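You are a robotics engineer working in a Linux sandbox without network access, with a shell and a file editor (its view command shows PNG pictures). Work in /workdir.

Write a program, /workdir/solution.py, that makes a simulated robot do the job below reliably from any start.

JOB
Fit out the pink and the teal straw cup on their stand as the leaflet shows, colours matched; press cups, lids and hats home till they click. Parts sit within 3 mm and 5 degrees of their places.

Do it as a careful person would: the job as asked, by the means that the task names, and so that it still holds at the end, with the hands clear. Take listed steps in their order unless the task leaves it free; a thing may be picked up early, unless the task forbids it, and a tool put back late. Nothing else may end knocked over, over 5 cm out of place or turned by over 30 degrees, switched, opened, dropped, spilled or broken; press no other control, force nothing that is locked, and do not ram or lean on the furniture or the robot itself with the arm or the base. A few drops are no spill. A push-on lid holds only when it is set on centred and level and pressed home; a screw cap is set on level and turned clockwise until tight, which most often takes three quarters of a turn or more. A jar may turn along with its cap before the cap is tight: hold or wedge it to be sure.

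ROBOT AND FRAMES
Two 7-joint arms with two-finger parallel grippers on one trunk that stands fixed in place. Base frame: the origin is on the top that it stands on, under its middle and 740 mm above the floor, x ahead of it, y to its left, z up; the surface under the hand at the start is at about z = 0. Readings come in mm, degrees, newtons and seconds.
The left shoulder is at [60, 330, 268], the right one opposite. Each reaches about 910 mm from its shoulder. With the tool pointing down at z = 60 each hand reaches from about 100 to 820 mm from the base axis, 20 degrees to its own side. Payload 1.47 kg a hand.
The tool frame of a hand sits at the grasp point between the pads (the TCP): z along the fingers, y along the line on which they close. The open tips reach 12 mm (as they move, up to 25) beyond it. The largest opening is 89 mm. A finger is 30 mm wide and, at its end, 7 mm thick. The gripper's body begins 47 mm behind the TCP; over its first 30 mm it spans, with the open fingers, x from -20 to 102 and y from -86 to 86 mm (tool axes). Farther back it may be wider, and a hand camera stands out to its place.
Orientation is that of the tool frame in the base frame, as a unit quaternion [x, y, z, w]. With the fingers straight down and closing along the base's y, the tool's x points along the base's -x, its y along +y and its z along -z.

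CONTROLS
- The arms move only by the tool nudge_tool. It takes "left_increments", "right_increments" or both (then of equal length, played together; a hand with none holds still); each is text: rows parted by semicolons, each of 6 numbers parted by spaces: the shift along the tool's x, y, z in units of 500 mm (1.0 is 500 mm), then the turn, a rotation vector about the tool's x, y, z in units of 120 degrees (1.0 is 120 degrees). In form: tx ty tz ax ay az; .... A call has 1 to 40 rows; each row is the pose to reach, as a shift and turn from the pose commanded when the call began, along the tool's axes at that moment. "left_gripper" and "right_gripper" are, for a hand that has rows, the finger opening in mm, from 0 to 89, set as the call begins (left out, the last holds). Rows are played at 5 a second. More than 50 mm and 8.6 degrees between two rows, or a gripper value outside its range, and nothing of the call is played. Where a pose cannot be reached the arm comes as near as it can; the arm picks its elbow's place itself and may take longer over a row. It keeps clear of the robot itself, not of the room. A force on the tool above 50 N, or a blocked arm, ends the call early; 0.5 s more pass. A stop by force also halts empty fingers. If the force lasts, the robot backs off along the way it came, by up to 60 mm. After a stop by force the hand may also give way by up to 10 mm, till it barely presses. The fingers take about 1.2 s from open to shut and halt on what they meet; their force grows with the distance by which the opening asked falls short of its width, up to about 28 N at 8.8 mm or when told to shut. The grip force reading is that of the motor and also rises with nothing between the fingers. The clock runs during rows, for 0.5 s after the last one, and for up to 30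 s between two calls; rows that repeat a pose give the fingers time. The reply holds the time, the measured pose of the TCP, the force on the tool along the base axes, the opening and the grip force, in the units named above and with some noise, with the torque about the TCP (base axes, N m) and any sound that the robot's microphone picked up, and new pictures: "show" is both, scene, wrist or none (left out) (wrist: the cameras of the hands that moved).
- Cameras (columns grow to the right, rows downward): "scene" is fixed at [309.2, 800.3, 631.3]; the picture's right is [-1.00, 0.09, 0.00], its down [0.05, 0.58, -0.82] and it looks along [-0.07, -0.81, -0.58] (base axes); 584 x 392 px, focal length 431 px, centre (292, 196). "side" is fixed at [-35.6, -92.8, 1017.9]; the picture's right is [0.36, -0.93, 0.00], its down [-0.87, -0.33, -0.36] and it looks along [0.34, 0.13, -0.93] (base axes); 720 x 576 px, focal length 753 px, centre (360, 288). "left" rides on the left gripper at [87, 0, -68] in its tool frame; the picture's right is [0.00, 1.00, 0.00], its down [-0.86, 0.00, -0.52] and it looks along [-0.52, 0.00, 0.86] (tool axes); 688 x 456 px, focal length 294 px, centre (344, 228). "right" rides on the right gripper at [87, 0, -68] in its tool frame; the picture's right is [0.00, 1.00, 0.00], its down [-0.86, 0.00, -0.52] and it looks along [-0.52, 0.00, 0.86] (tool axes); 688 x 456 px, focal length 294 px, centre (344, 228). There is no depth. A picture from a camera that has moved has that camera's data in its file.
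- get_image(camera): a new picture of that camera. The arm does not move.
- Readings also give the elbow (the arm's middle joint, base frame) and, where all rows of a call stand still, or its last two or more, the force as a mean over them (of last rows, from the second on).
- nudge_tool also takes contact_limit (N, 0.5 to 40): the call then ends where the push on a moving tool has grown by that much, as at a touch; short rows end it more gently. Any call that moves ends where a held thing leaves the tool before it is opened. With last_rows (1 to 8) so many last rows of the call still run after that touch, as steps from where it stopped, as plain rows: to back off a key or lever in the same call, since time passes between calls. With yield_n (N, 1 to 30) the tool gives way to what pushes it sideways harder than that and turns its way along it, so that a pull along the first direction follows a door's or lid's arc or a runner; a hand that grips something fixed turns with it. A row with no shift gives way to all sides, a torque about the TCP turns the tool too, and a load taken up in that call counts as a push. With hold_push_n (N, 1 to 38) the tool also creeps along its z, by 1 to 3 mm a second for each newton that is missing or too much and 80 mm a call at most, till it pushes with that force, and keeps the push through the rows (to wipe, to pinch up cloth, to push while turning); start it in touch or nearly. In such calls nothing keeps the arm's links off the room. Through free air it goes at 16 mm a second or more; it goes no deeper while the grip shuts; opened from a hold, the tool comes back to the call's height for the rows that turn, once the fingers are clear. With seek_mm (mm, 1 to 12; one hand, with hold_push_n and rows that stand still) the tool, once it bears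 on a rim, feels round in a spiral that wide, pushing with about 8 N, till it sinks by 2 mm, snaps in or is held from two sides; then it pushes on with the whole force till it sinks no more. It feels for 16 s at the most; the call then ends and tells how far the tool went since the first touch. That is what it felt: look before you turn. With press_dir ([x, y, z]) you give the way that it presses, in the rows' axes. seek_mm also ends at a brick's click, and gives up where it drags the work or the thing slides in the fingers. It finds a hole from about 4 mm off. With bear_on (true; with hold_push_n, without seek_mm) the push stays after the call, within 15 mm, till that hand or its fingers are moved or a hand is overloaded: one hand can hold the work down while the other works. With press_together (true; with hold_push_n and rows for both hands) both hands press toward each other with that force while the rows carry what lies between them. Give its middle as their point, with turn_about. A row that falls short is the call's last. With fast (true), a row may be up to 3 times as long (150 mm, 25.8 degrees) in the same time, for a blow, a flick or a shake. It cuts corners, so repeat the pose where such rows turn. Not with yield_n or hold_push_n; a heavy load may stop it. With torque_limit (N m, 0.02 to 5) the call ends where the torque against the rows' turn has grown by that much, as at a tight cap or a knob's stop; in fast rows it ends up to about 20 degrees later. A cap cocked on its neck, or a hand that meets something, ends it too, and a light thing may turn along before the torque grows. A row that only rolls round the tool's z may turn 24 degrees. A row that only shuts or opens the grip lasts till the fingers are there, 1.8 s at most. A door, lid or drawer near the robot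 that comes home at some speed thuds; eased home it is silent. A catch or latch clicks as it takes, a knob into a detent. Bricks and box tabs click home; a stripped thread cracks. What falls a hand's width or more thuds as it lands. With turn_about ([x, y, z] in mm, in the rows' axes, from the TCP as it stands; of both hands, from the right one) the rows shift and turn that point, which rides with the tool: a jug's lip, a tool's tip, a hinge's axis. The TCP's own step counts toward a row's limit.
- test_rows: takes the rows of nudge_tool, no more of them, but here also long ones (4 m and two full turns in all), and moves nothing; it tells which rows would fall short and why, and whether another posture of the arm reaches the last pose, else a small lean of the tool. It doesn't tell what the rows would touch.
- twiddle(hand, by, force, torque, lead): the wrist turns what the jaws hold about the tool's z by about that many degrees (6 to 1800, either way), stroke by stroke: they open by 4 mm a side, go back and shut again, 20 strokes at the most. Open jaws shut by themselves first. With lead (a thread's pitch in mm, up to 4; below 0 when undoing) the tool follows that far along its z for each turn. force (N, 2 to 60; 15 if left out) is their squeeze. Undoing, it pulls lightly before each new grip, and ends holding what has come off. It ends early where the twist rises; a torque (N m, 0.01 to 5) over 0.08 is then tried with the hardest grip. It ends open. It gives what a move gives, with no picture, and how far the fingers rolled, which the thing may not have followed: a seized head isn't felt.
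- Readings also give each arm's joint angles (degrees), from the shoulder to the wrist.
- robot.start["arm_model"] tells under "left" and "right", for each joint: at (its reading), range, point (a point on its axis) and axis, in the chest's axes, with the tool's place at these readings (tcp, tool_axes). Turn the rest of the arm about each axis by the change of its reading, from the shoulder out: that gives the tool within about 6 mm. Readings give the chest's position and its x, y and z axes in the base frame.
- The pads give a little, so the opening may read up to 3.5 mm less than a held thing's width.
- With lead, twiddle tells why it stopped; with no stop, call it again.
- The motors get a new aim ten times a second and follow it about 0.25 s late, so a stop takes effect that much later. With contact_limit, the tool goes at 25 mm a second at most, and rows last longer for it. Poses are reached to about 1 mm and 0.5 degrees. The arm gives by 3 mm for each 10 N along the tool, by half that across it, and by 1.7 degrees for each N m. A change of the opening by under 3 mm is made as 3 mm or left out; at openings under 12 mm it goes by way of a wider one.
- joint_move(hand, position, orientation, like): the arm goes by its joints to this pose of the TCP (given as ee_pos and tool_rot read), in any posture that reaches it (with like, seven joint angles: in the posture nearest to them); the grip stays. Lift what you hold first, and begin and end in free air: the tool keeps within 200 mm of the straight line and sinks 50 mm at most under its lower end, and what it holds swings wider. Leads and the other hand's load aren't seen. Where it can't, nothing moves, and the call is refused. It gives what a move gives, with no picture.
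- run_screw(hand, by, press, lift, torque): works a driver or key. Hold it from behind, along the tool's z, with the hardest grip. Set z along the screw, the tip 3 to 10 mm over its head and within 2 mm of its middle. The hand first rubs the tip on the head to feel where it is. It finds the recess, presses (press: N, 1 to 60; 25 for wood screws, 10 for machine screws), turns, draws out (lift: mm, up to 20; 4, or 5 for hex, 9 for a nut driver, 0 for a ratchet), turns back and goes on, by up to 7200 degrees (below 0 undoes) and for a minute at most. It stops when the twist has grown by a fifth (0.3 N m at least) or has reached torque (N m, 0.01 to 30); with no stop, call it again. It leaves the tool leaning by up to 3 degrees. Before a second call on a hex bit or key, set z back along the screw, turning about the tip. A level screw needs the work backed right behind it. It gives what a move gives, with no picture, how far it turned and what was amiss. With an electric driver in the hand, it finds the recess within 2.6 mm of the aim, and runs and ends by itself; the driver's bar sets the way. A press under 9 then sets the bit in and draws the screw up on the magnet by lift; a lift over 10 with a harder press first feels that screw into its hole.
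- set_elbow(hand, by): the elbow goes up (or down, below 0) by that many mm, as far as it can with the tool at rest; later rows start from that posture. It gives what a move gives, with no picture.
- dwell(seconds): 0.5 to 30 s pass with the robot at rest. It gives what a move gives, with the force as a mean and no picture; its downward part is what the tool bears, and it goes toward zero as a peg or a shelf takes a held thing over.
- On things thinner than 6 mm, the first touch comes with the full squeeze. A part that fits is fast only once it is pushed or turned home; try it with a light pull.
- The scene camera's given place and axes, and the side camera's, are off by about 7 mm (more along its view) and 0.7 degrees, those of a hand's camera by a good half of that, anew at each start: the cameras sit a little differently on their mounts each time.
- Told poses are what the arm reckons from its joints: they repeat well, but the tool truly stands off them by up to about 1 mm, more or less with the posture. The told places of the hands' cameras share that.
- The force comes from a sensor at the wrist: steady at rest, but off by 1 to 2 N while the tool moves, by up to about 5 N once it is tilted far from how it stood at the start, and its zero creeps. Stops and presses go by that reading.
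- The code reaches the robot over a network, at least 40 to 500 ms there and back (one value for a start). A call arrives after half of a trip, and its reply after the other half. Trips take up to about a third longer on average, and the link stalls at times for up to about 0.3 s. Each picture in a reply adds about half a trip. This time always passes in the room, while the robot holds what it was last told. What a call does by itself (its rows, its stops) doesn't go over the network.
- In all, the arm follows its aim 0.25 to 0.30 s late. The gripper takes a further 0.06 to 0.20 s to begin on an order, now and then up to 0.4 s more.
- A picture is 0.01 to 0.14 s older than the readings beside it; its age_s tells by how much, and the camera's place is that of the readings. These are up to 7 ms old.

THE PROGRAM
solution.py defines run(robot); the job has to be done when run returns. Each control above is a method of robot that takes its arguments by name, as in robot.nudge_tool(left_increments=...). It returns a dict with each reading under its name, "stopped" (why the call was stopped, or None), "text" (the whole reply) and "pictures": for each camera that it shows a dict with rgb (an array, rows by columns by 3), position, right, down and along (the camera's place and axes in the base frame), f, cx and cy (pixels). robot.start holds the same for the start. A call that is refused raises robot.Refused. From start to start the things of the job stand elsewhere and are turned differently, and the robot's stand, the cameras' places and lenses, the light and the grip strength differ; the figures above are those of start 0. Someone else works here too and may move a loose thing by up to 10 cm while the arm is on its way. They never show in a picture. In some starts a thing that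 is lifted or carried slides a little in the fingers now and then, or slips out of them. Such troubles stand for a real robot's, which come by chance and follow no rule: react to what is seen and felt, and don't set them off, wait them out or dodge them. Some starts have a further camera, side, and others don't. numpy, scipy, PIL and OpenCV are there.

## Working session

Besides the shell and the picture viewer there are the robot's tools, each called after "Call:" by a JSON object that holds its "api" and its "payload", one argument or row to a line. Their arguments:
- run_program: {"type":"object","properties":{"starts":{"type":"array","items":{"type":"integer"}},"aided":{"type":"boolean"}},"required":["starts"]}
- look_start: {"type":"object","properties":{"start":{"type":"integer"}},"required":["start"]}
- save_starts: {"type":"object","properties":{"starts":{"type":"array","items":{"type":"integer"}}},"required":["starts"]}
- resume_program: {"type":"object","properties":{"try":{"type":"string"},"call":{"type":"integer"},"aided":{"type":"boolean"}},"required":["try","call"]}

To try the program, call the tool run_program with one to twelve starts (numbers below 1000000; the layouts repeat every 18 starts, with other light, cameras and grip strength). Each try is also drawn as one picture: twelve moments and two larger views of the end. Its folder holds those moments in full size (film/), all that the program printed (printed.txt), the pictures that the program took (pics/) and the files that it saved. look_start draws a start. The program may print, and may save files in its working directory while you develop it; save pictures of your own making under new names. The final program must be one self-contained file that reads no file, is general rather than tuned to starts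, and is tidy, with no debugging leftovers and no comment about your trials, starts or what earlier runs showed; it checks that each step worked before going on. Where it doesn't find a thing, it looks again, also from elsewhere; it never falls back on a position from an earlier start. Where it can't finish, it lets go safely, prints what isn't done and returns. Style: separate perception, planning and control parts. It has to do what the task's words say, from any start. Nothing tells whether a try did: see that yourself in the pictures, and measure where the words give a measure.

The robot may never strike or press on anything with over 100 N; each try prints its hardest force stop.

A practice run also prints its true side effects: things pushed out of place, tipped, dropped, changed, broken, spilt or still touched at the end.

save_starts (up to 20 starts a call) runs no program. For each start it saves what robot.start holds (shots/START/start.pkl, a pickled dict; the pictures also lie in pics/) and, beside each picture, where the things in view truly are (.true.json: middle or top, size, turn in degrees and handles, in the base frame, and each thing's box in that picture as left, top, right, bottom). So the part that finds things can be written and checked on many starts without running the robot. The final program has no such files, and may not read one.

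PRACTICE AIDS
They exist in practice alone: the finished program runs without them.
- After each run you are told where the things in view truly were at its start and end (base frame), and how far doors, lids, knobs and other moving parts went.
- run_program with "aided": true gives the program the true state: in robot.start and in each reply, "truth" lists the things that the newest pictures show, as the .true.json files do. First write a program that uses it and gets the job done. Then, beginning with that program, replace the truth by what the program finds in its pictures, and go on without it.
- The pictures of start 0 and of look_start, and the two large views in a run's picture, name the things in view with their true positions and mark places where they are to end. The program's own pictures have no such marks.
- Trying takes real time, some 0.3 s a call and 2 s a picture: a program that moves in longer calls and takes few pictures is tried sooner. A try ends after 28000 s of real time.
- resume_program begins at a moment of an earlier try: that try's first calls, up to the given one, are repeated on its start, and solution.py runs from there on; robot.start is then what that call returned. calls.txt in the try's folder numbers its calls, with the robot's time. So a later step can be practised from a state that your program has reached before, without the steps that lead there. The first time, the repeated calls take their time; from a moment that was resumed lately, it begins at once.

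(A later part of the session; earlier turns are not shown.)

```bash
cd /workdir && ls && wc -l src/*.py && for s in 108 109 110 113 115; do echo "=== $s"; grep -E 'TROUBLE|GRASP|REFUSED|search|END' runs/016_start$s/dev.txt | tail -14 | cut -c1-260; done
```

```text
ba.py
base.py
bl.py
bl2.py
build.sh
dev_close.py
dev_collect.py
devlog.py
dims.py
dv.py
e1.py
ed.py
fake.py
geo0.py
mont.py
moves.py
ov.py
pics
rect.py
runs
shots
sol.py
solution.py
src
src_v1
start0
t.py
t2.py
t_kin.py
tdet.py
tplan.py
tr.py
v
x1.py
xp.py
    18 src/00_head.py
   266 src/10_geometry.py
   127 src/20_parts.py
   143 src/25_robot.py
    52 src/30_world.py
   324 src/40_perception.py
   326 src/45_search.py
   118 src/47_tracking.py
   236 src/50_planning.py
   223 src/55_grasps.py
   125 src/60_control.py
   171 src/70_work.py
   367 src/80_job.py
  2496 total
=== 108
#569 REFUSED joint_move it found no way there; nothing moved
#570 REFUSED joint_move it found no way there; nothing moved
#570 TROUBLE Mishap('the right arm refused a move: it found no way there; nothing moved')
#570 === GRASP <charm [178.4, -228.8, 21.1] t0.0 h35>  cost 10.0 w37.9 open56 lean 0/0 grip [0.0, -0.0, 27.0] cpu 372
#571 REFUSED joint_move it found no way there; nothing moved
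#572 REFUSED joint_move it found no way there; nothing moved
#573 REFUSED joint_move it found no way there; nothing moved
#573 TROUBLE Mishap('the right arm refused a move: it found no way there; nothing moved')
#573 === GRASP <charm [178.4, -228.8, 21.1] t0.0 h35>  cost 10.0 w37.9 open56 lean 0/0 grip [0.0, -0.0, 27.0] cpu 389
#574 REFUSED joint_move it found no way there; nothing moved
#575 REFUSED joint_move it found no way there; nothing moved
#576 REFUSED joint_move it found no way there; nothing moved
#576 TROUBLE Mishap('the right arm refused a move: it found no way there; nothing moved')
#578 END cpu 390
=== 109
#700 REFUSED joint_move it found no way there; nothing moved
#702 REFUSED joint_move it found no way there; nothing moved
#702 TROUBLE Mishap('the left arm refused a move: it found no way there; nothing moved')
#702 === GRASP <charm [234.4, 329.7, 20.9] t0.0 h29>  cost 8.4 w37.9 open56 lean 0/0 grip [0.0, 0.0, 27.0] cpu 323
#703 REFUSED joint_move it found no way there; nothing moved
#704 REFUSED joint_move it found no way there; nothing moved
#706 REFUSED joint_move it found no way there; nothing moved
#706 TROUBLE Mishap('the left arm refused a move: it found no way there; nothing moved')
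#706 === GRASP <charm [234.4, 329.7, 20.9] t0.0 h29>  cost 8.4 w37.9 open56 lean 0/0 grip [0.0, 0.0, 27.0] cpu 331
#707 REFUSED joint_move it found no way there; nothing moved
#708 REFUSED joint_move it found no way there; nothing moved
#710 REFUSED joint_move it found no way there; nothing moved
#710 TROUBLE Mishap('the left arm refused a move: it found no way there; nothing moved')
#712 END cpu 332
=== 110
#513 REFUSED joint_move it found no way there; nothing moved
#514 REFUSED joint_move it found no way there; nothing moved
#514 TROUBLE Mishap('the right arm refused a move: it found no way there; nothing moved')
#514 === GRASP <charm [236.7, -319.4, 20.8] t0.0 h35>  cost 8.5 w37.9 open56 lean 0/0 grip [0.0, -0.0, 27.0] cpu 319
#515 REFUSED joint_move it found no way there; nothing moved
#516 REFUSED joint_move it found no way there; nothing moved
#517 REFUSED joint_move it found no way there; nothing moved
#517 TROUBLE Mishap('the right arm refused a move: it found no way there; nothing moved')
#517 === GRASP <charm [236.7, -319.4, 20.8] t0.0 h35>  cost 8.5 w37.9 open56 lean 0/0 grip [0.0, -0.0, 27.0] cpu 331
#518 REFUSED joint_move it found no way there; nothing moved
#519 REFUSED joint_move it found no way there; nothing moved
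#520 REFUSED joint_move it found no way there; nothing moved
#520 TROUBLE Mishap('the right arm refused a move: it found no way there; nothing moved')
#522 END cpu 332
=== 113
#597 REFUSED joint_move it found no way there; nothing moved
#598 REFUSED joint_move it found no way there; nothing moved
#598 TROUBLE Mishap('the left arm refused a move: it found no way there; nothing moved')
#598 === GRASP <charm [238.3, 380.5, 20.4] t0.0 h31>  cost 9.5 w37.9 open56 lean 8/8 grip [0.5, -0.0, 25.0] cpu 411
#599 REFUSED joint_move it found no way there; nothing moved
#600 REFUSED joint_move it found no way there; nothing moved
#602 REFUSED joint_move it found no way there; nothing moved
#602 TROUBLE Mishap('the left arm refused a move: it found no way there; nothing moved')
#602 === GRASP <charm [238.3, 380.5, 20.4] t0.0 h31>  cost 9.6 w37.9 open56 lean 8/8 grip [0.5, -0.0, 25.0] cpu 429
#603 REFUSED joint_move it found no way there; nothing moved
#605 REFUSED joint_move it found no way there; nothing moved
#607 REFUSED joint_move it found no way there; nothing moved
#607 TROUBLE Mishap('the left arm refused a move: it found no way there; nothing moved')
#609 END cpu 430
=== 115
#395 REFUSED joint_move it found no way there; nothing moved
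#397 REFUSED joint_move it found no way there; nothing moved
#399 REFUSED joint_move it found no way there; nothing moved
#399 TROUBLE Mishap('the left arm refused a move: it found no way there; nothing moved')
#409 REFUSED joint_move it found no way there; nothing moved
#411 REFUSED joint_move it found no way there; nothing moved
#413 REFUSED joint_move it found no way there; nothing moved
#413 TROUBLE Mishap('the left arm refused a move: it found no way there; nothing moved')
#425 === GRASP <lidp [314.9, -255.1, 17.8] t0.2 h0>  cost 2.8 w56.8 open75 lean 8/8 grip [-5.7, 0.0, 27.7] cpu 194
#446 REFUSED joint_move it found no way there; nothing moved
#448 REFUSED joint_move it found no way there; nothing moved
#450 REFUSED joint_move it found no way there; nothing moved
#450 TROUBLE Mishap('the left arm refused a move: it found no way there; nothing moved')
#463 END cpu 197
```

```bash
cd /workdir && cat src/00_head.py src/10_geometry.py src/20_parts.py src/25_robot.py src/30_world.py
```

```text
"""Fits out the pink and the teal straw cup on their stand.

Sections: geometry, models, perception, planning, control, the job.
Lengths are in mm, forces in N, angles in radians unless a name says degrees.
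A pose is a 4 x 4 matrix in the base frame.
"""
from copy import copy
from dataclasses import dataclass, field, replace
from functools import lru_cache
from itertools import cycle, islice, product

import cv2
import numpy as np
from scipy import ndimage
from scipy.sparse import csgraph
from scipy.spatial import cKDTree
from scipy.spatial.transform import Rotation


# =====================================================================================
# Geometry
# =====================================================================================

X, Y, Z = np.eye(3)


def unit(vectors):
    vectors = np.asarray(vectors, float)
    return vectors / np.maximum(np.linalg.norm(vectors, axis=-1, keepdims=True), 1e-12)


def pose_of(rotation=np.eye(3), position=(0, 0, 0)):
    rotation, position = np.asarray(rotation, float), np.asarray(position, float)
    pose = np.zeros(np.broadcast_shapes(rotation.shape[:-2], position.shape[:-1]) + (4, 4))
    pose[..., :3, :3], pose[..., :3, 3], pose[..., 3, 3] = rotation, position, 1
    return pose


def shift(x=0.0, y=0.0, z=0.0):
    return pose_of(position=(x, y, z))


def turn(axis, degrees):
    """The pose or poses that turn about an axis through the origin."""
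    vectors = np.multiply.outer(np.radians(degrees), unit(axis))
    return pose_of(Rotation.from_rotvec(vectors).as_matrix())


def inverse(pose):
    back = np.swapaxes(pose[..., :3, :3], -1, -2)
    return pose_of(back, -(back @ pose[..., :3, 3:])[..., 0])


def apply(pose, points):
    """Points (n x 3) carried by a pose, or by each of several poses."""
    return np.asarray(points) @ np.swapaxes(pose[..., :3, :3], -1, -2) + pose[..., None, :3, 3]


def moved(pose, offset):
    """The pose shifted along the base axes."""
    return pose_of(pose[..., :3, :3], pose[..., :3, 3] + offset)


def twisted(pose, twist):
    """The pose shifted and turned about its own origin, both along the base axes."""
    spin = Rotation.from_rotvec(twist[3:]) * Rotation.from_matrix(pose[:3, :3])
    return pose_of(spin.as_matrix(), pose[:3, 3] + twist[:3])


def twist_between(start, end):
    spin = end[..., :3, :3] @ np.swapaxes(start[..., :3, :3], -1, -2)
    return np.concatenate([end[..., :3, 3] - start[..., :3, 3],
                           Rotation.from_matrix(spin).as_rotvec()], axis=-1)


def line_between(start, end, step, step_degrees=8.0):
    """Evenly spaced poses after start, up to and including end."""
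    twist = twist_between(start, end)
    count = int(max(1, np.ceil(np.linalg.norm(twist[:3]) / step),
                    np.ceil(np.degrees(np.linalg.norm(twist[3:])) / step_degrees)))
    return np.array([twisted(start, twist * k / count) for k in range(1, count + 1)])


def nearest_on(path, pose):
    """The pose on a path, straight from pose to pose, that lies nearest to the given one."""
    poses = np.vstack([line_between(start, end, 0.1) for start, end in zip(path, path[1:])])
    return poses[np.linalg.norm(poses[:, :3, 3] - pose[:3, 3], axis=1).argmin()]


def degrees_between(first, second):
    return np.degrees(np.arccos(np.clip(np.sum(unit(first) * unit(second), axis=-1), -1, 1)))


def aligned(pose, axis):
    """The pose turned about its origin, the shortest way, till its z lies along axis."""
    pivot = np.cross(pose[:3, 2], axis)
    spin = unit(pivot) * np.radians(degrees_between(pose[:3, 2], axis))
    return twisted(pose, np.r_[0, 0, 0, spin])


def level_y(pose):
    """The pose turned about its z till its y is level; an upright one then heads along x."""
    axis = pose[:3, 2]
    level = np.cross(Z, axis) if abs(axis[2]) < 0.998 else np.cross(axis, X)
    return pose_of(np.array([np.cross(unit(level), axis), unit(level), axis]).T, pose[:3, 3])


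def heading(pose):
    """The direction of a pose's x axis seen from above, in degrees."""
    return np.degrees(np.arctan2(pose[1, 0], pose[0, 0]))


def wrapped(degrees, period=360.0):
    return (degrees + period / 2) % period - period / 2


class Outline:
    """Distance to a line of corners in a plane; below zero inside a closed one."""

    def __init__(self, corners, closed=True):
        corners = np.asarray(corners, float)
        self.cell = max(0.25, np.ptp(corners, axis=0).min() / 150)
        self.low, self.high = corners.min(0) - 8, corners.max(0) + 8
        axes = [np.arange(a, b + 2 * self.cell, self.cell) for a, b in zip(self.low, self.high)]
        grid = np.stack(np.meshgrid(*axes, indexing='ij'), -1)
        self.table = np.full(grid.shape[:2], np.inf)
        inside = np.zeros(grid.shape[:2], bool)
        ends = np.roll(corners, -1, 0) if closed else corners[1:]
        for a, b in zip(corners, ends):
            along = np.clip((grid - a) @ (b - a) / ((b - a) @ (b - a)), 0, 1)
            gap = np.linalg.norm(grid - a - along[..., None] * (b - a), axis=-1)
            self.table = np.minimum(self.table, gap)
            if closed and a[1] != b[1]:
                crossing = a[0] + (grid[..., 1] - a[1]) * (b[0] - a[0]) / (b[1] - a[1])
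                spanned = (a[1] > grid[..., 1]) != (b[1] > grid[..., 1])
                inside ^= spanned & (grid[..., 0] < crossing)
        self.table[inside] *= -1

    def distance(self, u, v):
        near_u = np.clip(u, self.low[0], self.high[0])
        near_v = np.clip(v, self.low[1], self.high[1])
        index = [(near_u - self.low[0]) / self.cell, (near_v - self.low[1]) / self.cell]
        return (ndimage.map_coordinates(self.table, index, order=1)
                + np.hypot(u - near_u, v - near_v))


# Each solid gives distance(points) and a skin: a grid of vertices, whose rows are closed
# loops, with the material of each band between two rows.

class Lathe:
    """A solid of revolution about z, from (radius, height, material of the next band)."""

    def __init__(self, profile, centre=(0, 0, 0), sides=48):
        section = np.array([corner[:2] for corner in profile], float)
        self.centre = np.array(centre, float)
        self.outline = Outline(section - [7, 0] * (section[:, :1] == 0))
        section = np.vstack([section, section[:1]])
        angles = np.linspace(0, 2 * np.pi, sides, endpoint=False)
        self.skin = self.centre + np.stack([np.outer(section[:, 0], np.cos(angles)),
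                                            np.outer(section[:, 0], np.sin(angles)),
                                            np.outer(section[:, 1], np.ones(sides))], -1)
        self.materials = [corner[2] for corner in profile]

    def distance(self, points):
        x, y, z = (points - self.centre).T
        return self.outline.distance(np.hypot(x, y), z)


class Prism:
    """An anticlockwise polygon drawn out along z."""

    def __init__(self, corners, bottom, top, material):
        self.outline, self.bottom, self.top = Outline(corners), bottom, top
        corners = np.asarray(corners, float)
        middle = corners.mean(0) + 1e-3 * (corners - corners.mean(0))
        rows = [(middle, bottom), (corners, bottom), (corners, top), (middle, top)]
        self.skin = np.array([np.c_[loop, np.full(len(loop), z)] for loop, z in rows])
        self.materials = [material] * 3

    def distance(self, points):
        side = self.outline.distance(points[:, 0], points[:, 1])
        end = np.maximum(self.bottom - points[:, 2], points[:, 2] - self.top)
        return (np.hypot(np.maximum(side, 0), np.maximum(end, 0))
                + np.minimum(np.maximum(side, end), 0))


class Rod:
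    """A round rod along a line of (x, z) corners in the plane y = 0."""

    def __init__(self, corners, radius, material, sides=24):
        self.outline, self.radius = Outline(corners, closed=False), radius
        spine = np.insert(np.asarray(corners, float), 1, 0, axis=1)
        across = np.cross(Y, unit(np.gradient(spine, axis=0)))
        angles = np.linspace(0, 2 * np.pi, sides, endpoint=False)[:, None]
        self.skin = spine[:, None] + radius * (across[:, None] * np.cos(angles)
                                               + Y * np.sin(angles))
        self.materials = [material] * (len(spine) - 1)

    def distance(self, points):
        in_plane = self.outline.distance(points[:, 0], points[:, 2])
        return np.hypot(in_plane, points[:, 1]) - self.radius


def cylinder(radius, bottom, top, material, centre=(0, 0, 0)):
    corners = [(0, bottom), (radius, bottom), (radius, top), (0, top)]
    return Lathe([(*corner, material) for corner in corners], centre)


def tube(inner, outer, bottom, top, material, centre=(0, 0, 0), sides=48):
    corners = [(inner, bottom), (outer, bottom), (outer, top), (inner, top)]
    return Lathe([(*corner, material) for corner in corners], centre, sides)


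def block(x_range, y_range, z_range, material):
    (x0, x1), (y0, y1) = x_range, y_range
    return Prism([(x0, y0), (x1, y0), (x1, y1), (x0, y1)], *z_range, material)


@dataclass
class Edges:
    """Sample points on the edges of a skin, with the two faces that meet at each."""
    point: np.ndarray
    tangent: np.ndarray
    normals: np.ndarray
    inward: np.ndarray
    materials: np.ndarray


def skin_edges(solid, spacing):
    skin, materials = solid.skin, solid.materials
    following = np.roll(skin, -1, axis=1)
    centres = (skin[:-1] + skin[1:] + following[:-1] + following[1:]) / 4
    normals = np.cross(following[1:] - skin[:-1], skin[1:] - following[:-1])
    real = np.linalg.norm(normals, axis=-1) > 1e-6
    normals = unit(normals)
    if isinstance(solid, Prism):
        normals[0], normals[2] = -Z, Z
    bands, sides = real.shape
    closed = np.allclose(skin[0], skin[-1])
    found = []
    for band, side in product(range(bands), range(sides)):
        face = (band, side)
        neighbours = [((band, side - 1), skin[band + 1, side])]
        if band or closed:
            neighbours.append(((band - 1, side), following[band, side]))
        for other, end in neighbours:
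            start = skin[band, side]
            alike = materials[band] == materials[other[0]]
            flat = abs(normals[face] @ normals[other]) > 0.99999
            if not (real[face] and real[other]) or (flat and alike):
                continue
            count = int(np.ceil(np.linalg.norm(end - start) / spacing))
            for share in (np.arange(count) + 0.5) / max(count, 1):
                point = start + share * (end - start)
                found.append((point, end - start, (normals[face], normals[other]),
                              (centres[face] - point, centres[other] - point),
                              (materials[band], materials[other[0]])))
    return found


class Shape:
    """A rigid body made of solids."""

    def __init__(self, *solids, spacing=3.0):
        self.solids = solids
        vertices = np.vstack([solid.skin.reshape(-1, 3) for solid in solids])
        self.low, self.high = vertices.min(0), vertices.max(0)
        self.middle = (self.low + self.high) / 2
        self.corners = np.array(list(product(*zip(self.low, self.high))))
        self.reach = np.linalg.norm(vertices - self.middle, axis=1).max()
        columns = zip(*(edge for solid in solids for edge in skin_edges(solid, spacing)))
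        self.edges = Edges(*map(np.array, columns))
        self.edges.tangent = unit(self.edges.tangent)

    def distance(self, points):
        return np.min([solid.distance(points) for solid in self.solids], axis=0)

    def surface(self, spacing, materials=None):
        """Points on the surface, about one to each cube of that size."""
        points = self.edges.point
        if materials is not None:
            points = points[np.isin(self.edges.materials, materials).all(1)]
        return points[np.unique(np.floor(points / spacing), axis=0, return_index=True)[1]]


# =====================================================================================
# Models. A part's origin is the middle of its underside, its z axis points up when fitted.
# =====================================================================================

PAINT, WHITE, STEEL, GLITTER, WOOD, BLACK, PINK, TEAL, HOLLOW = range(9)
COLOUR_NAMES = {PINK: 'pink', TEAL: 'teal'}


def made_of(material, *corners):
    return [(*corner, material) for corner in corners]


def snowflake_outline():
    half_arm = [(9.1, 1.7), (13.05, 1.7), (16.35, 5.65), (17.7, 4.4), (15.4, 1.7), (20.9, 1.7)]
    arm = [(x, -y) for x, y in half_arm] + half_arm[::-1] + [(8.03, 4.64)]
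    return np.vstack([apply(turn(Z, 60 * k), np.c_[arm, np.zeros(len(arm))])[:, :2]
                      for k in range(6)])


def handle(side):
    spine = [(28, 52), (45.3, 51.5), (51.7, 45), (52.2, 32), (51.8, 18.3), (43.2, 5), (41.5, 2.5)]
    return Rod([(side * x, z) for x, z in spine], 4.2, PAINT)


BOOT = Shape(Lathe(made_of(PAINT, (0, 0), (29, 0), (29.9, 25.8), (28.2, 25.8), (27.3, 5.0),
                           (0, 5.0))))
CUP = Shape(Lathe(made_of(STEEL, (0, 0)) + made_of(GLITTER, (26.8, 0))
                  + made_of(STEEL, (26.8, 96.3), (23.9, 96.4), (23.9, 114.8))
                  + made_of(HOLLOW, (22.2, 114.8), (22.2, 9.6), (0, 9.6))))
HANDLES = Shape(tube(24.85, 28.95, 46.1, 57, PAINT), handle(1), handle(-1))
LID = Shape(Lathe(made_of(PAINT, (4.5, 0), (21.5, 0), (21.5, 7.6), (28.4, 7.6), (28.4, 16.2),
                          (26.8, 17.9), (6.2, 17.9), (4.5, 14))))
STRAW = Shape(Lathe(made_of(WHITE, (2, 0), (2.8, 0), (4, 5))
                    + made_of(PAINT, (4, 12), (4, 165), (3, 165), (3, 12)), sides=24))
CHARM = Shape(Prism(snowflake_outline(), 0, 7.8, WHITE), spacing=1.5)
HAT = Shape(Lathe(made_of(WHITE, (4.9, 0), (9.55, 0), (9.55, 6.2))
                  + made_of(PAINT, (8.65, 6.2), (8.5, 10), (7.8, 14), (6.55, 17.3), (4.4, 20.1))
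                  + made_of(WHITE, (1.9, 21.4), (3.15, 22.8), (3.5, 24.5), (2.9, 26.3),
                            (1.5, 27.5), (0, 27.9))
                  + made_of(PAINT, (0, 10), (4.3, 10)), sides=32), spacing=1.5)

STAND_TOP = 15.5
SEAT_OFFSETS = {PINK: -68.0, TEAL: 68.0}
STAND = Shape(block((-119.8, 119.8), (-54.8, 54.8), (0, STAND_TOP), WHITE),
              *(tube(31.35, 34.85, STAND_TOP, 25, colour, (x, 0, 0))
                for colour, x in SEAT_OFFSETS.items()))
BOARD_TOP = 8.0


def parts_board(side):
    """A board with a post for the handles, a holder for the straw and a peg for the charm."""
    post = made_of(WOOD, (0, 8), (16, 8), (16, 54), (28, 54), (28, 58), (22.3, 58), (22.3, 63),
                   (0, 63))
    return Shape(block((-124.6, 124.6), (-124.6, 124.6), (0, BOARD_TOP), WOOD),
                 Lathe(post, (85, 50 * side, 0)), tube(4.6, 12, 8, 50, WOOD, (90, -90 * side, 0)),
                 cylinder(7, 8, 17, WOOD, (-90, 0, 0)))


BOARDS = {PINK: parts_board(1), TEAL: parts_board(-1)}

LEAFLET_LEAN = 62.0
LEAFLET = Shape(block((0, 300), (-210, 210), (-1, 0), WHITE), spacing=6.0)


@dataclass(frozen=True)
class Pinch:
    """A stretch of a part, along its z, that the pads can close on from these azimuths.
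    It lies at x, and touches each pad along two lines if it has a spread."""
    width: float
    bottom: float
    top: float
    azimuths: tuple = tuple(range(0, 360, 15))
    x: float = 0.0
    cost: float = 0.0
    spread: float = 0.0


@dataclass(frozen=True)
class Purchase:
    """Where the finger tips go to press a part home: the height on the part, and the opening.
    If they grip, that is the width which they close on."""
    height: float
    opening: float
    grips: bool


@dataclass(eq=False)
class Kind:
    """A kind of thing. rests are the tilts about x that it may lie at, each with the height
    of its lowest point; period is the turn about z after which it looks the same, 0 if any.
    A part goes onto its mate. Its seat is its height over the stand's top when it is fitted,
    entry how far it travels from the mouth of its fit to there. One that clicks has a purchase."""
    name: str
    shape: Shape
    rests: tuple
    period: float = 0.0
    pinches: tuple = ()
    mate: str = None
    seat: float = 0.0
    entry: float = 0.0
    purchase: Purchase = None


LOOSE = 4.0   # Between the table and the top of a board.
PARTS = (
    Kind('boot', BOOT, ((0, LOOSE), (90, LOOSE), (180, LOOSE)), 0, (Pinch(59.6, 12, 25.8),),
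         'stand', seat=0.5, entry=9.0),
    Kind('cup', CUP, ((0, LOOSE), (90, LOOSE)), 0, (Pinch(53.6, 40, 96),),
         'boot', seat=5.4, entry=21.0, purchase=Purchase(98, 47.8, grips=True)),
    Kind('handles', HANDLES, ((0, 8), (58, LOOSE), (180, LOOSE)), 180,
         (Pinch(57.9, 46.1, 57, (0, 180)),
          Pinch(57.9, 46.1, 57, (-40, -25, 25, 40, 140, 155, 205, 220), cost=1.5),
          *(Pinch(8.4, 19, 44, (-90, 0, 90, 180), x, cost=6) for x in (-52, 52))),
         'cup', seat=56.2, entry=18.0),
    Kind('lid', LID, ((0, LOOSE), (180, LOOSE)), 0, (Pinch(56.8, 7.6, 16.2),),
         'cup', seat=112.3, entry=7.6, purchase=Purchase(17.9, 30, grips=False)),
    Kind('straw', STRAW, ((0, 8), (90, LOOSE)), 0, (Pinch(8, 128, 165),),
         'lid', seat=15.0, entry=115.0),
    Kind('charm', CHARM, ((0, 17), (0, LOOSE)), 60,
         (Pinch(37.9, 0, 7.8, tuple(range(0, 360, 60)), spread=9),
          Pinch(41.8, 0, 7.8, tuple(range(30, 360, 60)), cost=5)),
         'straw', seat=130.2, entry=50.0),
    Kind('hat', HAT, ((0, LOOSE), (70, LOOSE), (106, LOOSE)), 0, (Pinch(19, 0, 6.2),),
         'straw', seat=169.7, entry=10.0, purchase=Purchase(-2, 19, grips=True)))
KINDS = {kind.name: kind for kind in (*PARTS, Kind('stand', STAND, ((0, 0),), 360),
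                                      Kind('board', BOARDS[PINK], ((0, 0),), 90))}

# The robot. Its hand is described in the tool frame, as spheres (x, y, z, radius).

FULL_OPENING = 89.0
CAMERA_MOUNT = pose_of(np.array([Y, unit([-0.8558, 0, -0.5173]), unit([-0.5173, 0, 0.8558])]).T,
                       (87, 0, -68))
PALM_SPHERES = np.array([
    (4, -30, -70, 24), (4, 0, -70, 24), (4, 30, -70, 24), (0, -22, -105, 33), (0, 22, -105, 33),
    (0, -12, -140, 38), (0, 12, -140, 38), (0, 0, -175, 46), (-44, 0, -102, 27),
    (52, 0, -113, 10), (68, 0, -102, 10), (90, 0, -82, 23)])
COARSE_HAND = np.vstack([PALM_SPHERES, (0, -45, -20, 45), (0, 45, -20, 45)])
MAST_SPHERES = np.array([(55, 0, 70, 42), (0, 0, 45, 55), (-60, 0, 70, 45)]
                        + [(10 - 0.25 * z, 0, z, 28) for z in range(120, 700, 40)]
                        + [(-100, 0, 780, 75)])

OPEN_FINGER_TIPS = Shape(*(block(x_range, sorted(side * np.array(y_range)), z_range, BLACK)
                           for side in (1, -1) for x_range, y_range, z_range in
                           [((-13.9, 15.5), (44.4, 46.5), (-22, 9.5)),
                            ((-14.2, 15.8), (46.5, 51.6), (-7, 8.9))]), spacing=1.0)


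def tip_depth(opening):
    """How far the finger tips reach beyond the TCP; they swing forward as they shut."""
    return np.sqrt(55.0 ** 2 - (opening / 2 - 9.0) ** 2) - 30.0


def finger_spheres(opening):
    pad, tip = opening / 2, tip_depth(opening)
    plate = [(x, pad + 3.5, tip - back, 3.5)
             for x in (-12, -6, 0, 6, 12) for back in (3.5, 10, 17, 25, 34)]
    corners = [(x, pad + y, tip - 1, 1) for x in (-14, 14) for y in (1, 6)]
    links = [(0, pad + 8, tip - back, 7) for back in (17, 26, 35)]
    links += [(0, pad + 13, tip - 47, 14), (0, pad + 27, tip - 60, 13),
              (0, 43 + 0.39 * opening, -42 - 0.32 * opening, 13)]
    one = np.array(plate + corners + links)
    return np.vstack([one, one * [1, -1, 1, 1]])


def hand_spheres(opening):
    return np.vstack([finger_spheres(opening), PALM_SPHERES])


def carried(pose, spheres):
    return np.c_[apply(pose, spheres[:, :3]), spheres[:, 3]]


class Chain:
    """The kinematics of one arm. Postures are arrays of seven joint angles."""

    def __init__(self, model, chest, side):
        self.side = side
        self.rest = np.radians(model['at'])
        self.low, self.high = np.radians(model['range']).T
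        self.points = np.array(model['point']) + chest
        self.axes = unit(model['axis'])
        self.rest_tool = pose_of(Rotation.from_matrix(np.transpose(model['tool_axes'])).as_matrix(),
                                 np.add(model['tcp'], chest))
        self.cross = np.cross(np.eye(3), self.axes[:, None])
        self.owners, self.spheres = self.link_spheres()

    def link_spheres(self):
        """Spheres round the links at the rest posture, and the link that carries each."""
        _, shoulder, upper, elbow, wrist, _, flange = self.points
        outward = 1 if self.side == 'left' else -1
        across_shoulder, across_elbow, across_wrist = self.axes[1::2] * outward
        up, ahead = unit(upper - shoulder), -self.axes[4] * outward
        back = -self.rest_tool[:3, 2]
        spheres = [(0, shoulder - Z * drop, 52) for drop in (220, 160, 100, 50)]
        spheres += [(1, shoulder - across_shoulder * off, 50) for off in (0, 70)]
        spheres += [(2, shoulder + up * 70 - across_shoulder * 60, 48),
                    (2, shoulder + up * 130, 58), (3, shoulder + up * 190, 52),
                    (3, (shoulder + up * 200 + elbow) / 2, 52)]
        spheres += [(4, elbow + across_elbow * off, 53) for off in (0, 40, 78)]
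        spheres += [(4, (elbow + wrist - ahead * 270) / 2 + across_elbow * 70, 45),
                    (4, wrist - ahead * 270 + across_elbow * 40, 45),
                    (4, wrist - ahead * 240, 46), (5, wrist - ahead * 175, 46),
                    (5, wrist - ahead * 115 + across_wrist * 45, 38),
                    (5, wrist - ahead * 55 + across_wrist * 72, 38),
                    (5, wrist + across_wrist * 70, 42), (6, wrist - across_wrist * 15, 46)]
        spheres += [(6, flange + back * off, 44) for off in (55, 100, 125)]
        return (np.array([link for link, _, _ in spheres]),
                np.array([(*centre, radius) for _, centre, radius in spheres]))

    def links(self, postures):
        """How each link has moved from the rest posture: n x 8 poses."""
        change = (np.atleast_2d(postures) - self.rest)[..., None, None]
        spin = (np.eye(3) + np.sin(change) * self.cross
                + (1 - np.cos(change)) * (self.cross @ self.cross))
        joints = pose_of(spin, self.points - (spin @ self.points[..., None])[..., 0])
        links = [np.broadcast_to(np.eye(4), joints[:, 0].shape)]
        for joint in range(7):
            links.append(links[-1] @ joints[:, joint])
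        return np.stack(links, 1)

    def tool(self, postures):
        return self.links(postures)[:, 7] @ self.rest_tool

    def sphere_centres(self, links):
        carriers = links[:, self.owners]
        return (carriers[..., :3, :3] @ self.spheres[:, :3, None])[..., 0] + carriers[..., :3, 3]

    def solve(self, postures, targets, rounds, hold_swivel=False):
        """Damped least squares from the postures; also how far each misses its target."""
        postures = np.array(postures, float)
        lever = np.r_[np.ones(3), np.full(3, 250.0)]
        for step in range(rounds + 1):
            links = self.links(postures)
            tool = links[:, 7] @ self.rest_tool
            error = twist_between(tool, targets) * lever
            miss = np.linalg.norm(error, axis=1)
            if step == rounds or miss.max() < 0.02:
                return postures, miss
            axes = (links[:, :7, :3, :3] @ self.axes[..., None])[..., 0]
            points = (links[:, :7, :3, :3] @ self.points[..., None])[..., 0] + links[:, :7, :3, 3]
            rates = np.concatenate([np.cross(axes, tool[:, None, :3, 3] - points), axes], -1) * lever
            if hold_swivel:
                rates[:, 2] = 0
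            damping = (4 + 0.15 * miss[:, None, None] ** 2) * np.eye(6)
            push = np.linalg.solve(np.swapaxes(rates, 1, 2) @ rates + damping, error[..., None])
            postures += (rates @ push)[..., 0]

    def solutions(self, targets, swivels):
        """Postures for each target (targets x seeds x 7), and which of them are valid."""
        wrists = [(0, 75), (80, 60), (-80, 60), (150, 50), (0, -45)]
        seeds = np.radians([(0, -10, swivel, 120, roll, pitch, 0)
                            for swivel, (roll, pitch) in product(swivels, wrists)])
        postures = np.tile(seeds, (len(targets), 1))
        goals = np.repeat(targets, len(seeds), axis=0)
        offset = goals[:, :3, 3] - 250 * goals[:, :3, 2] - self.points[0]
        postures[:, 0] = (np.arctan2(offset[:, 1], offset[:, 0]) * self.axes[0, 2]
                          - postures[:, 2])
        tool = self.tool(postures)
        roll = np.arctan2(np.sum(goals[:, :3, 0] * tool[:, :3, 1], 1),
                          np.sum(goals[:, :3, 0] * tool[:, :3, 0], 1))
        postures[:, 6] = roll * np.sign(self.axes[6] @ self.rest_tool[:3, 2])
        postures, miss = self.solve(postures, goals, 22, hold_swivel=True)
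        postures = np.radians(wrapped(np.degrees(postures)))
        valid = (miss < 0.3) & (self.joint_room(postures) > np.radians(4))
        return postures.reshape(len(targets), -1, 7), valid.reshape(len(targets), -1)

    def joint_room(self, postures):
        return np.minimum(postures - self.low, self.high - postures).min(-1)


@dataclass(eq=False)
class Thing:
    """A rigid thing in the room. While it is held, grip is its pose in the tool frame."""
    name: str
    shape: Shape
    pose: np.ndarray
    colour: int = None
    grip: np.ndarray = None

    def distance(self, points):
        return self.shape.distance(apply(inverse(self.pose), points))

    @property
    def middle(self):
        return apply(self.pose, [self.shape.middle])[0]


FAR = 50.0


@dataclass
class World:
    """The things on the table, and the free room round them. Hands travel above
    safe_height, which clears whatever may stand there unseen."""
    things: list = field(default_factory=list)
    safe_height: float = 190.0
    right_wall: float = -485.0
    front_wall: float = 690.0
    shelf: tuple = (455.0, 650.0)

    def named(self, name):
        return [thing for thing in self.things if thing.name == name]

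    def gaps(self, centres, radii=0.0, skip=()):
        """From spheres to the nearest thing or wall, up to FAR."""
        flat = centres.reshape(-1, 3)
        x, y, z = flat.T
        distances = np.minimum.reduce([
            z, y - self.right_wall, self.front_wall - x,
            np.maximum(self.shelf[0] - x, self.shelf[1] - z),
            np.broadcast_to(FAR + radii, centres.shape[:-1]).ravel()])
        for thing in self.things:
            if thing in skip or thing.grip is not None:
                continue
            corners = apply(thing.pose, thing.shape.corners)
            outside = np.maximum(corners.min(0) - flat, flat - corners.max(0))
            near = np.flatnonzero((outside < np.maximum(distances, 0)[:, None]).all(1))
            if len(near):
                distances[near] = np.minimum(distances[near], thing.distance(flat[near]))
        return distances.reshape(centres.shape[:-1]) - radii
```

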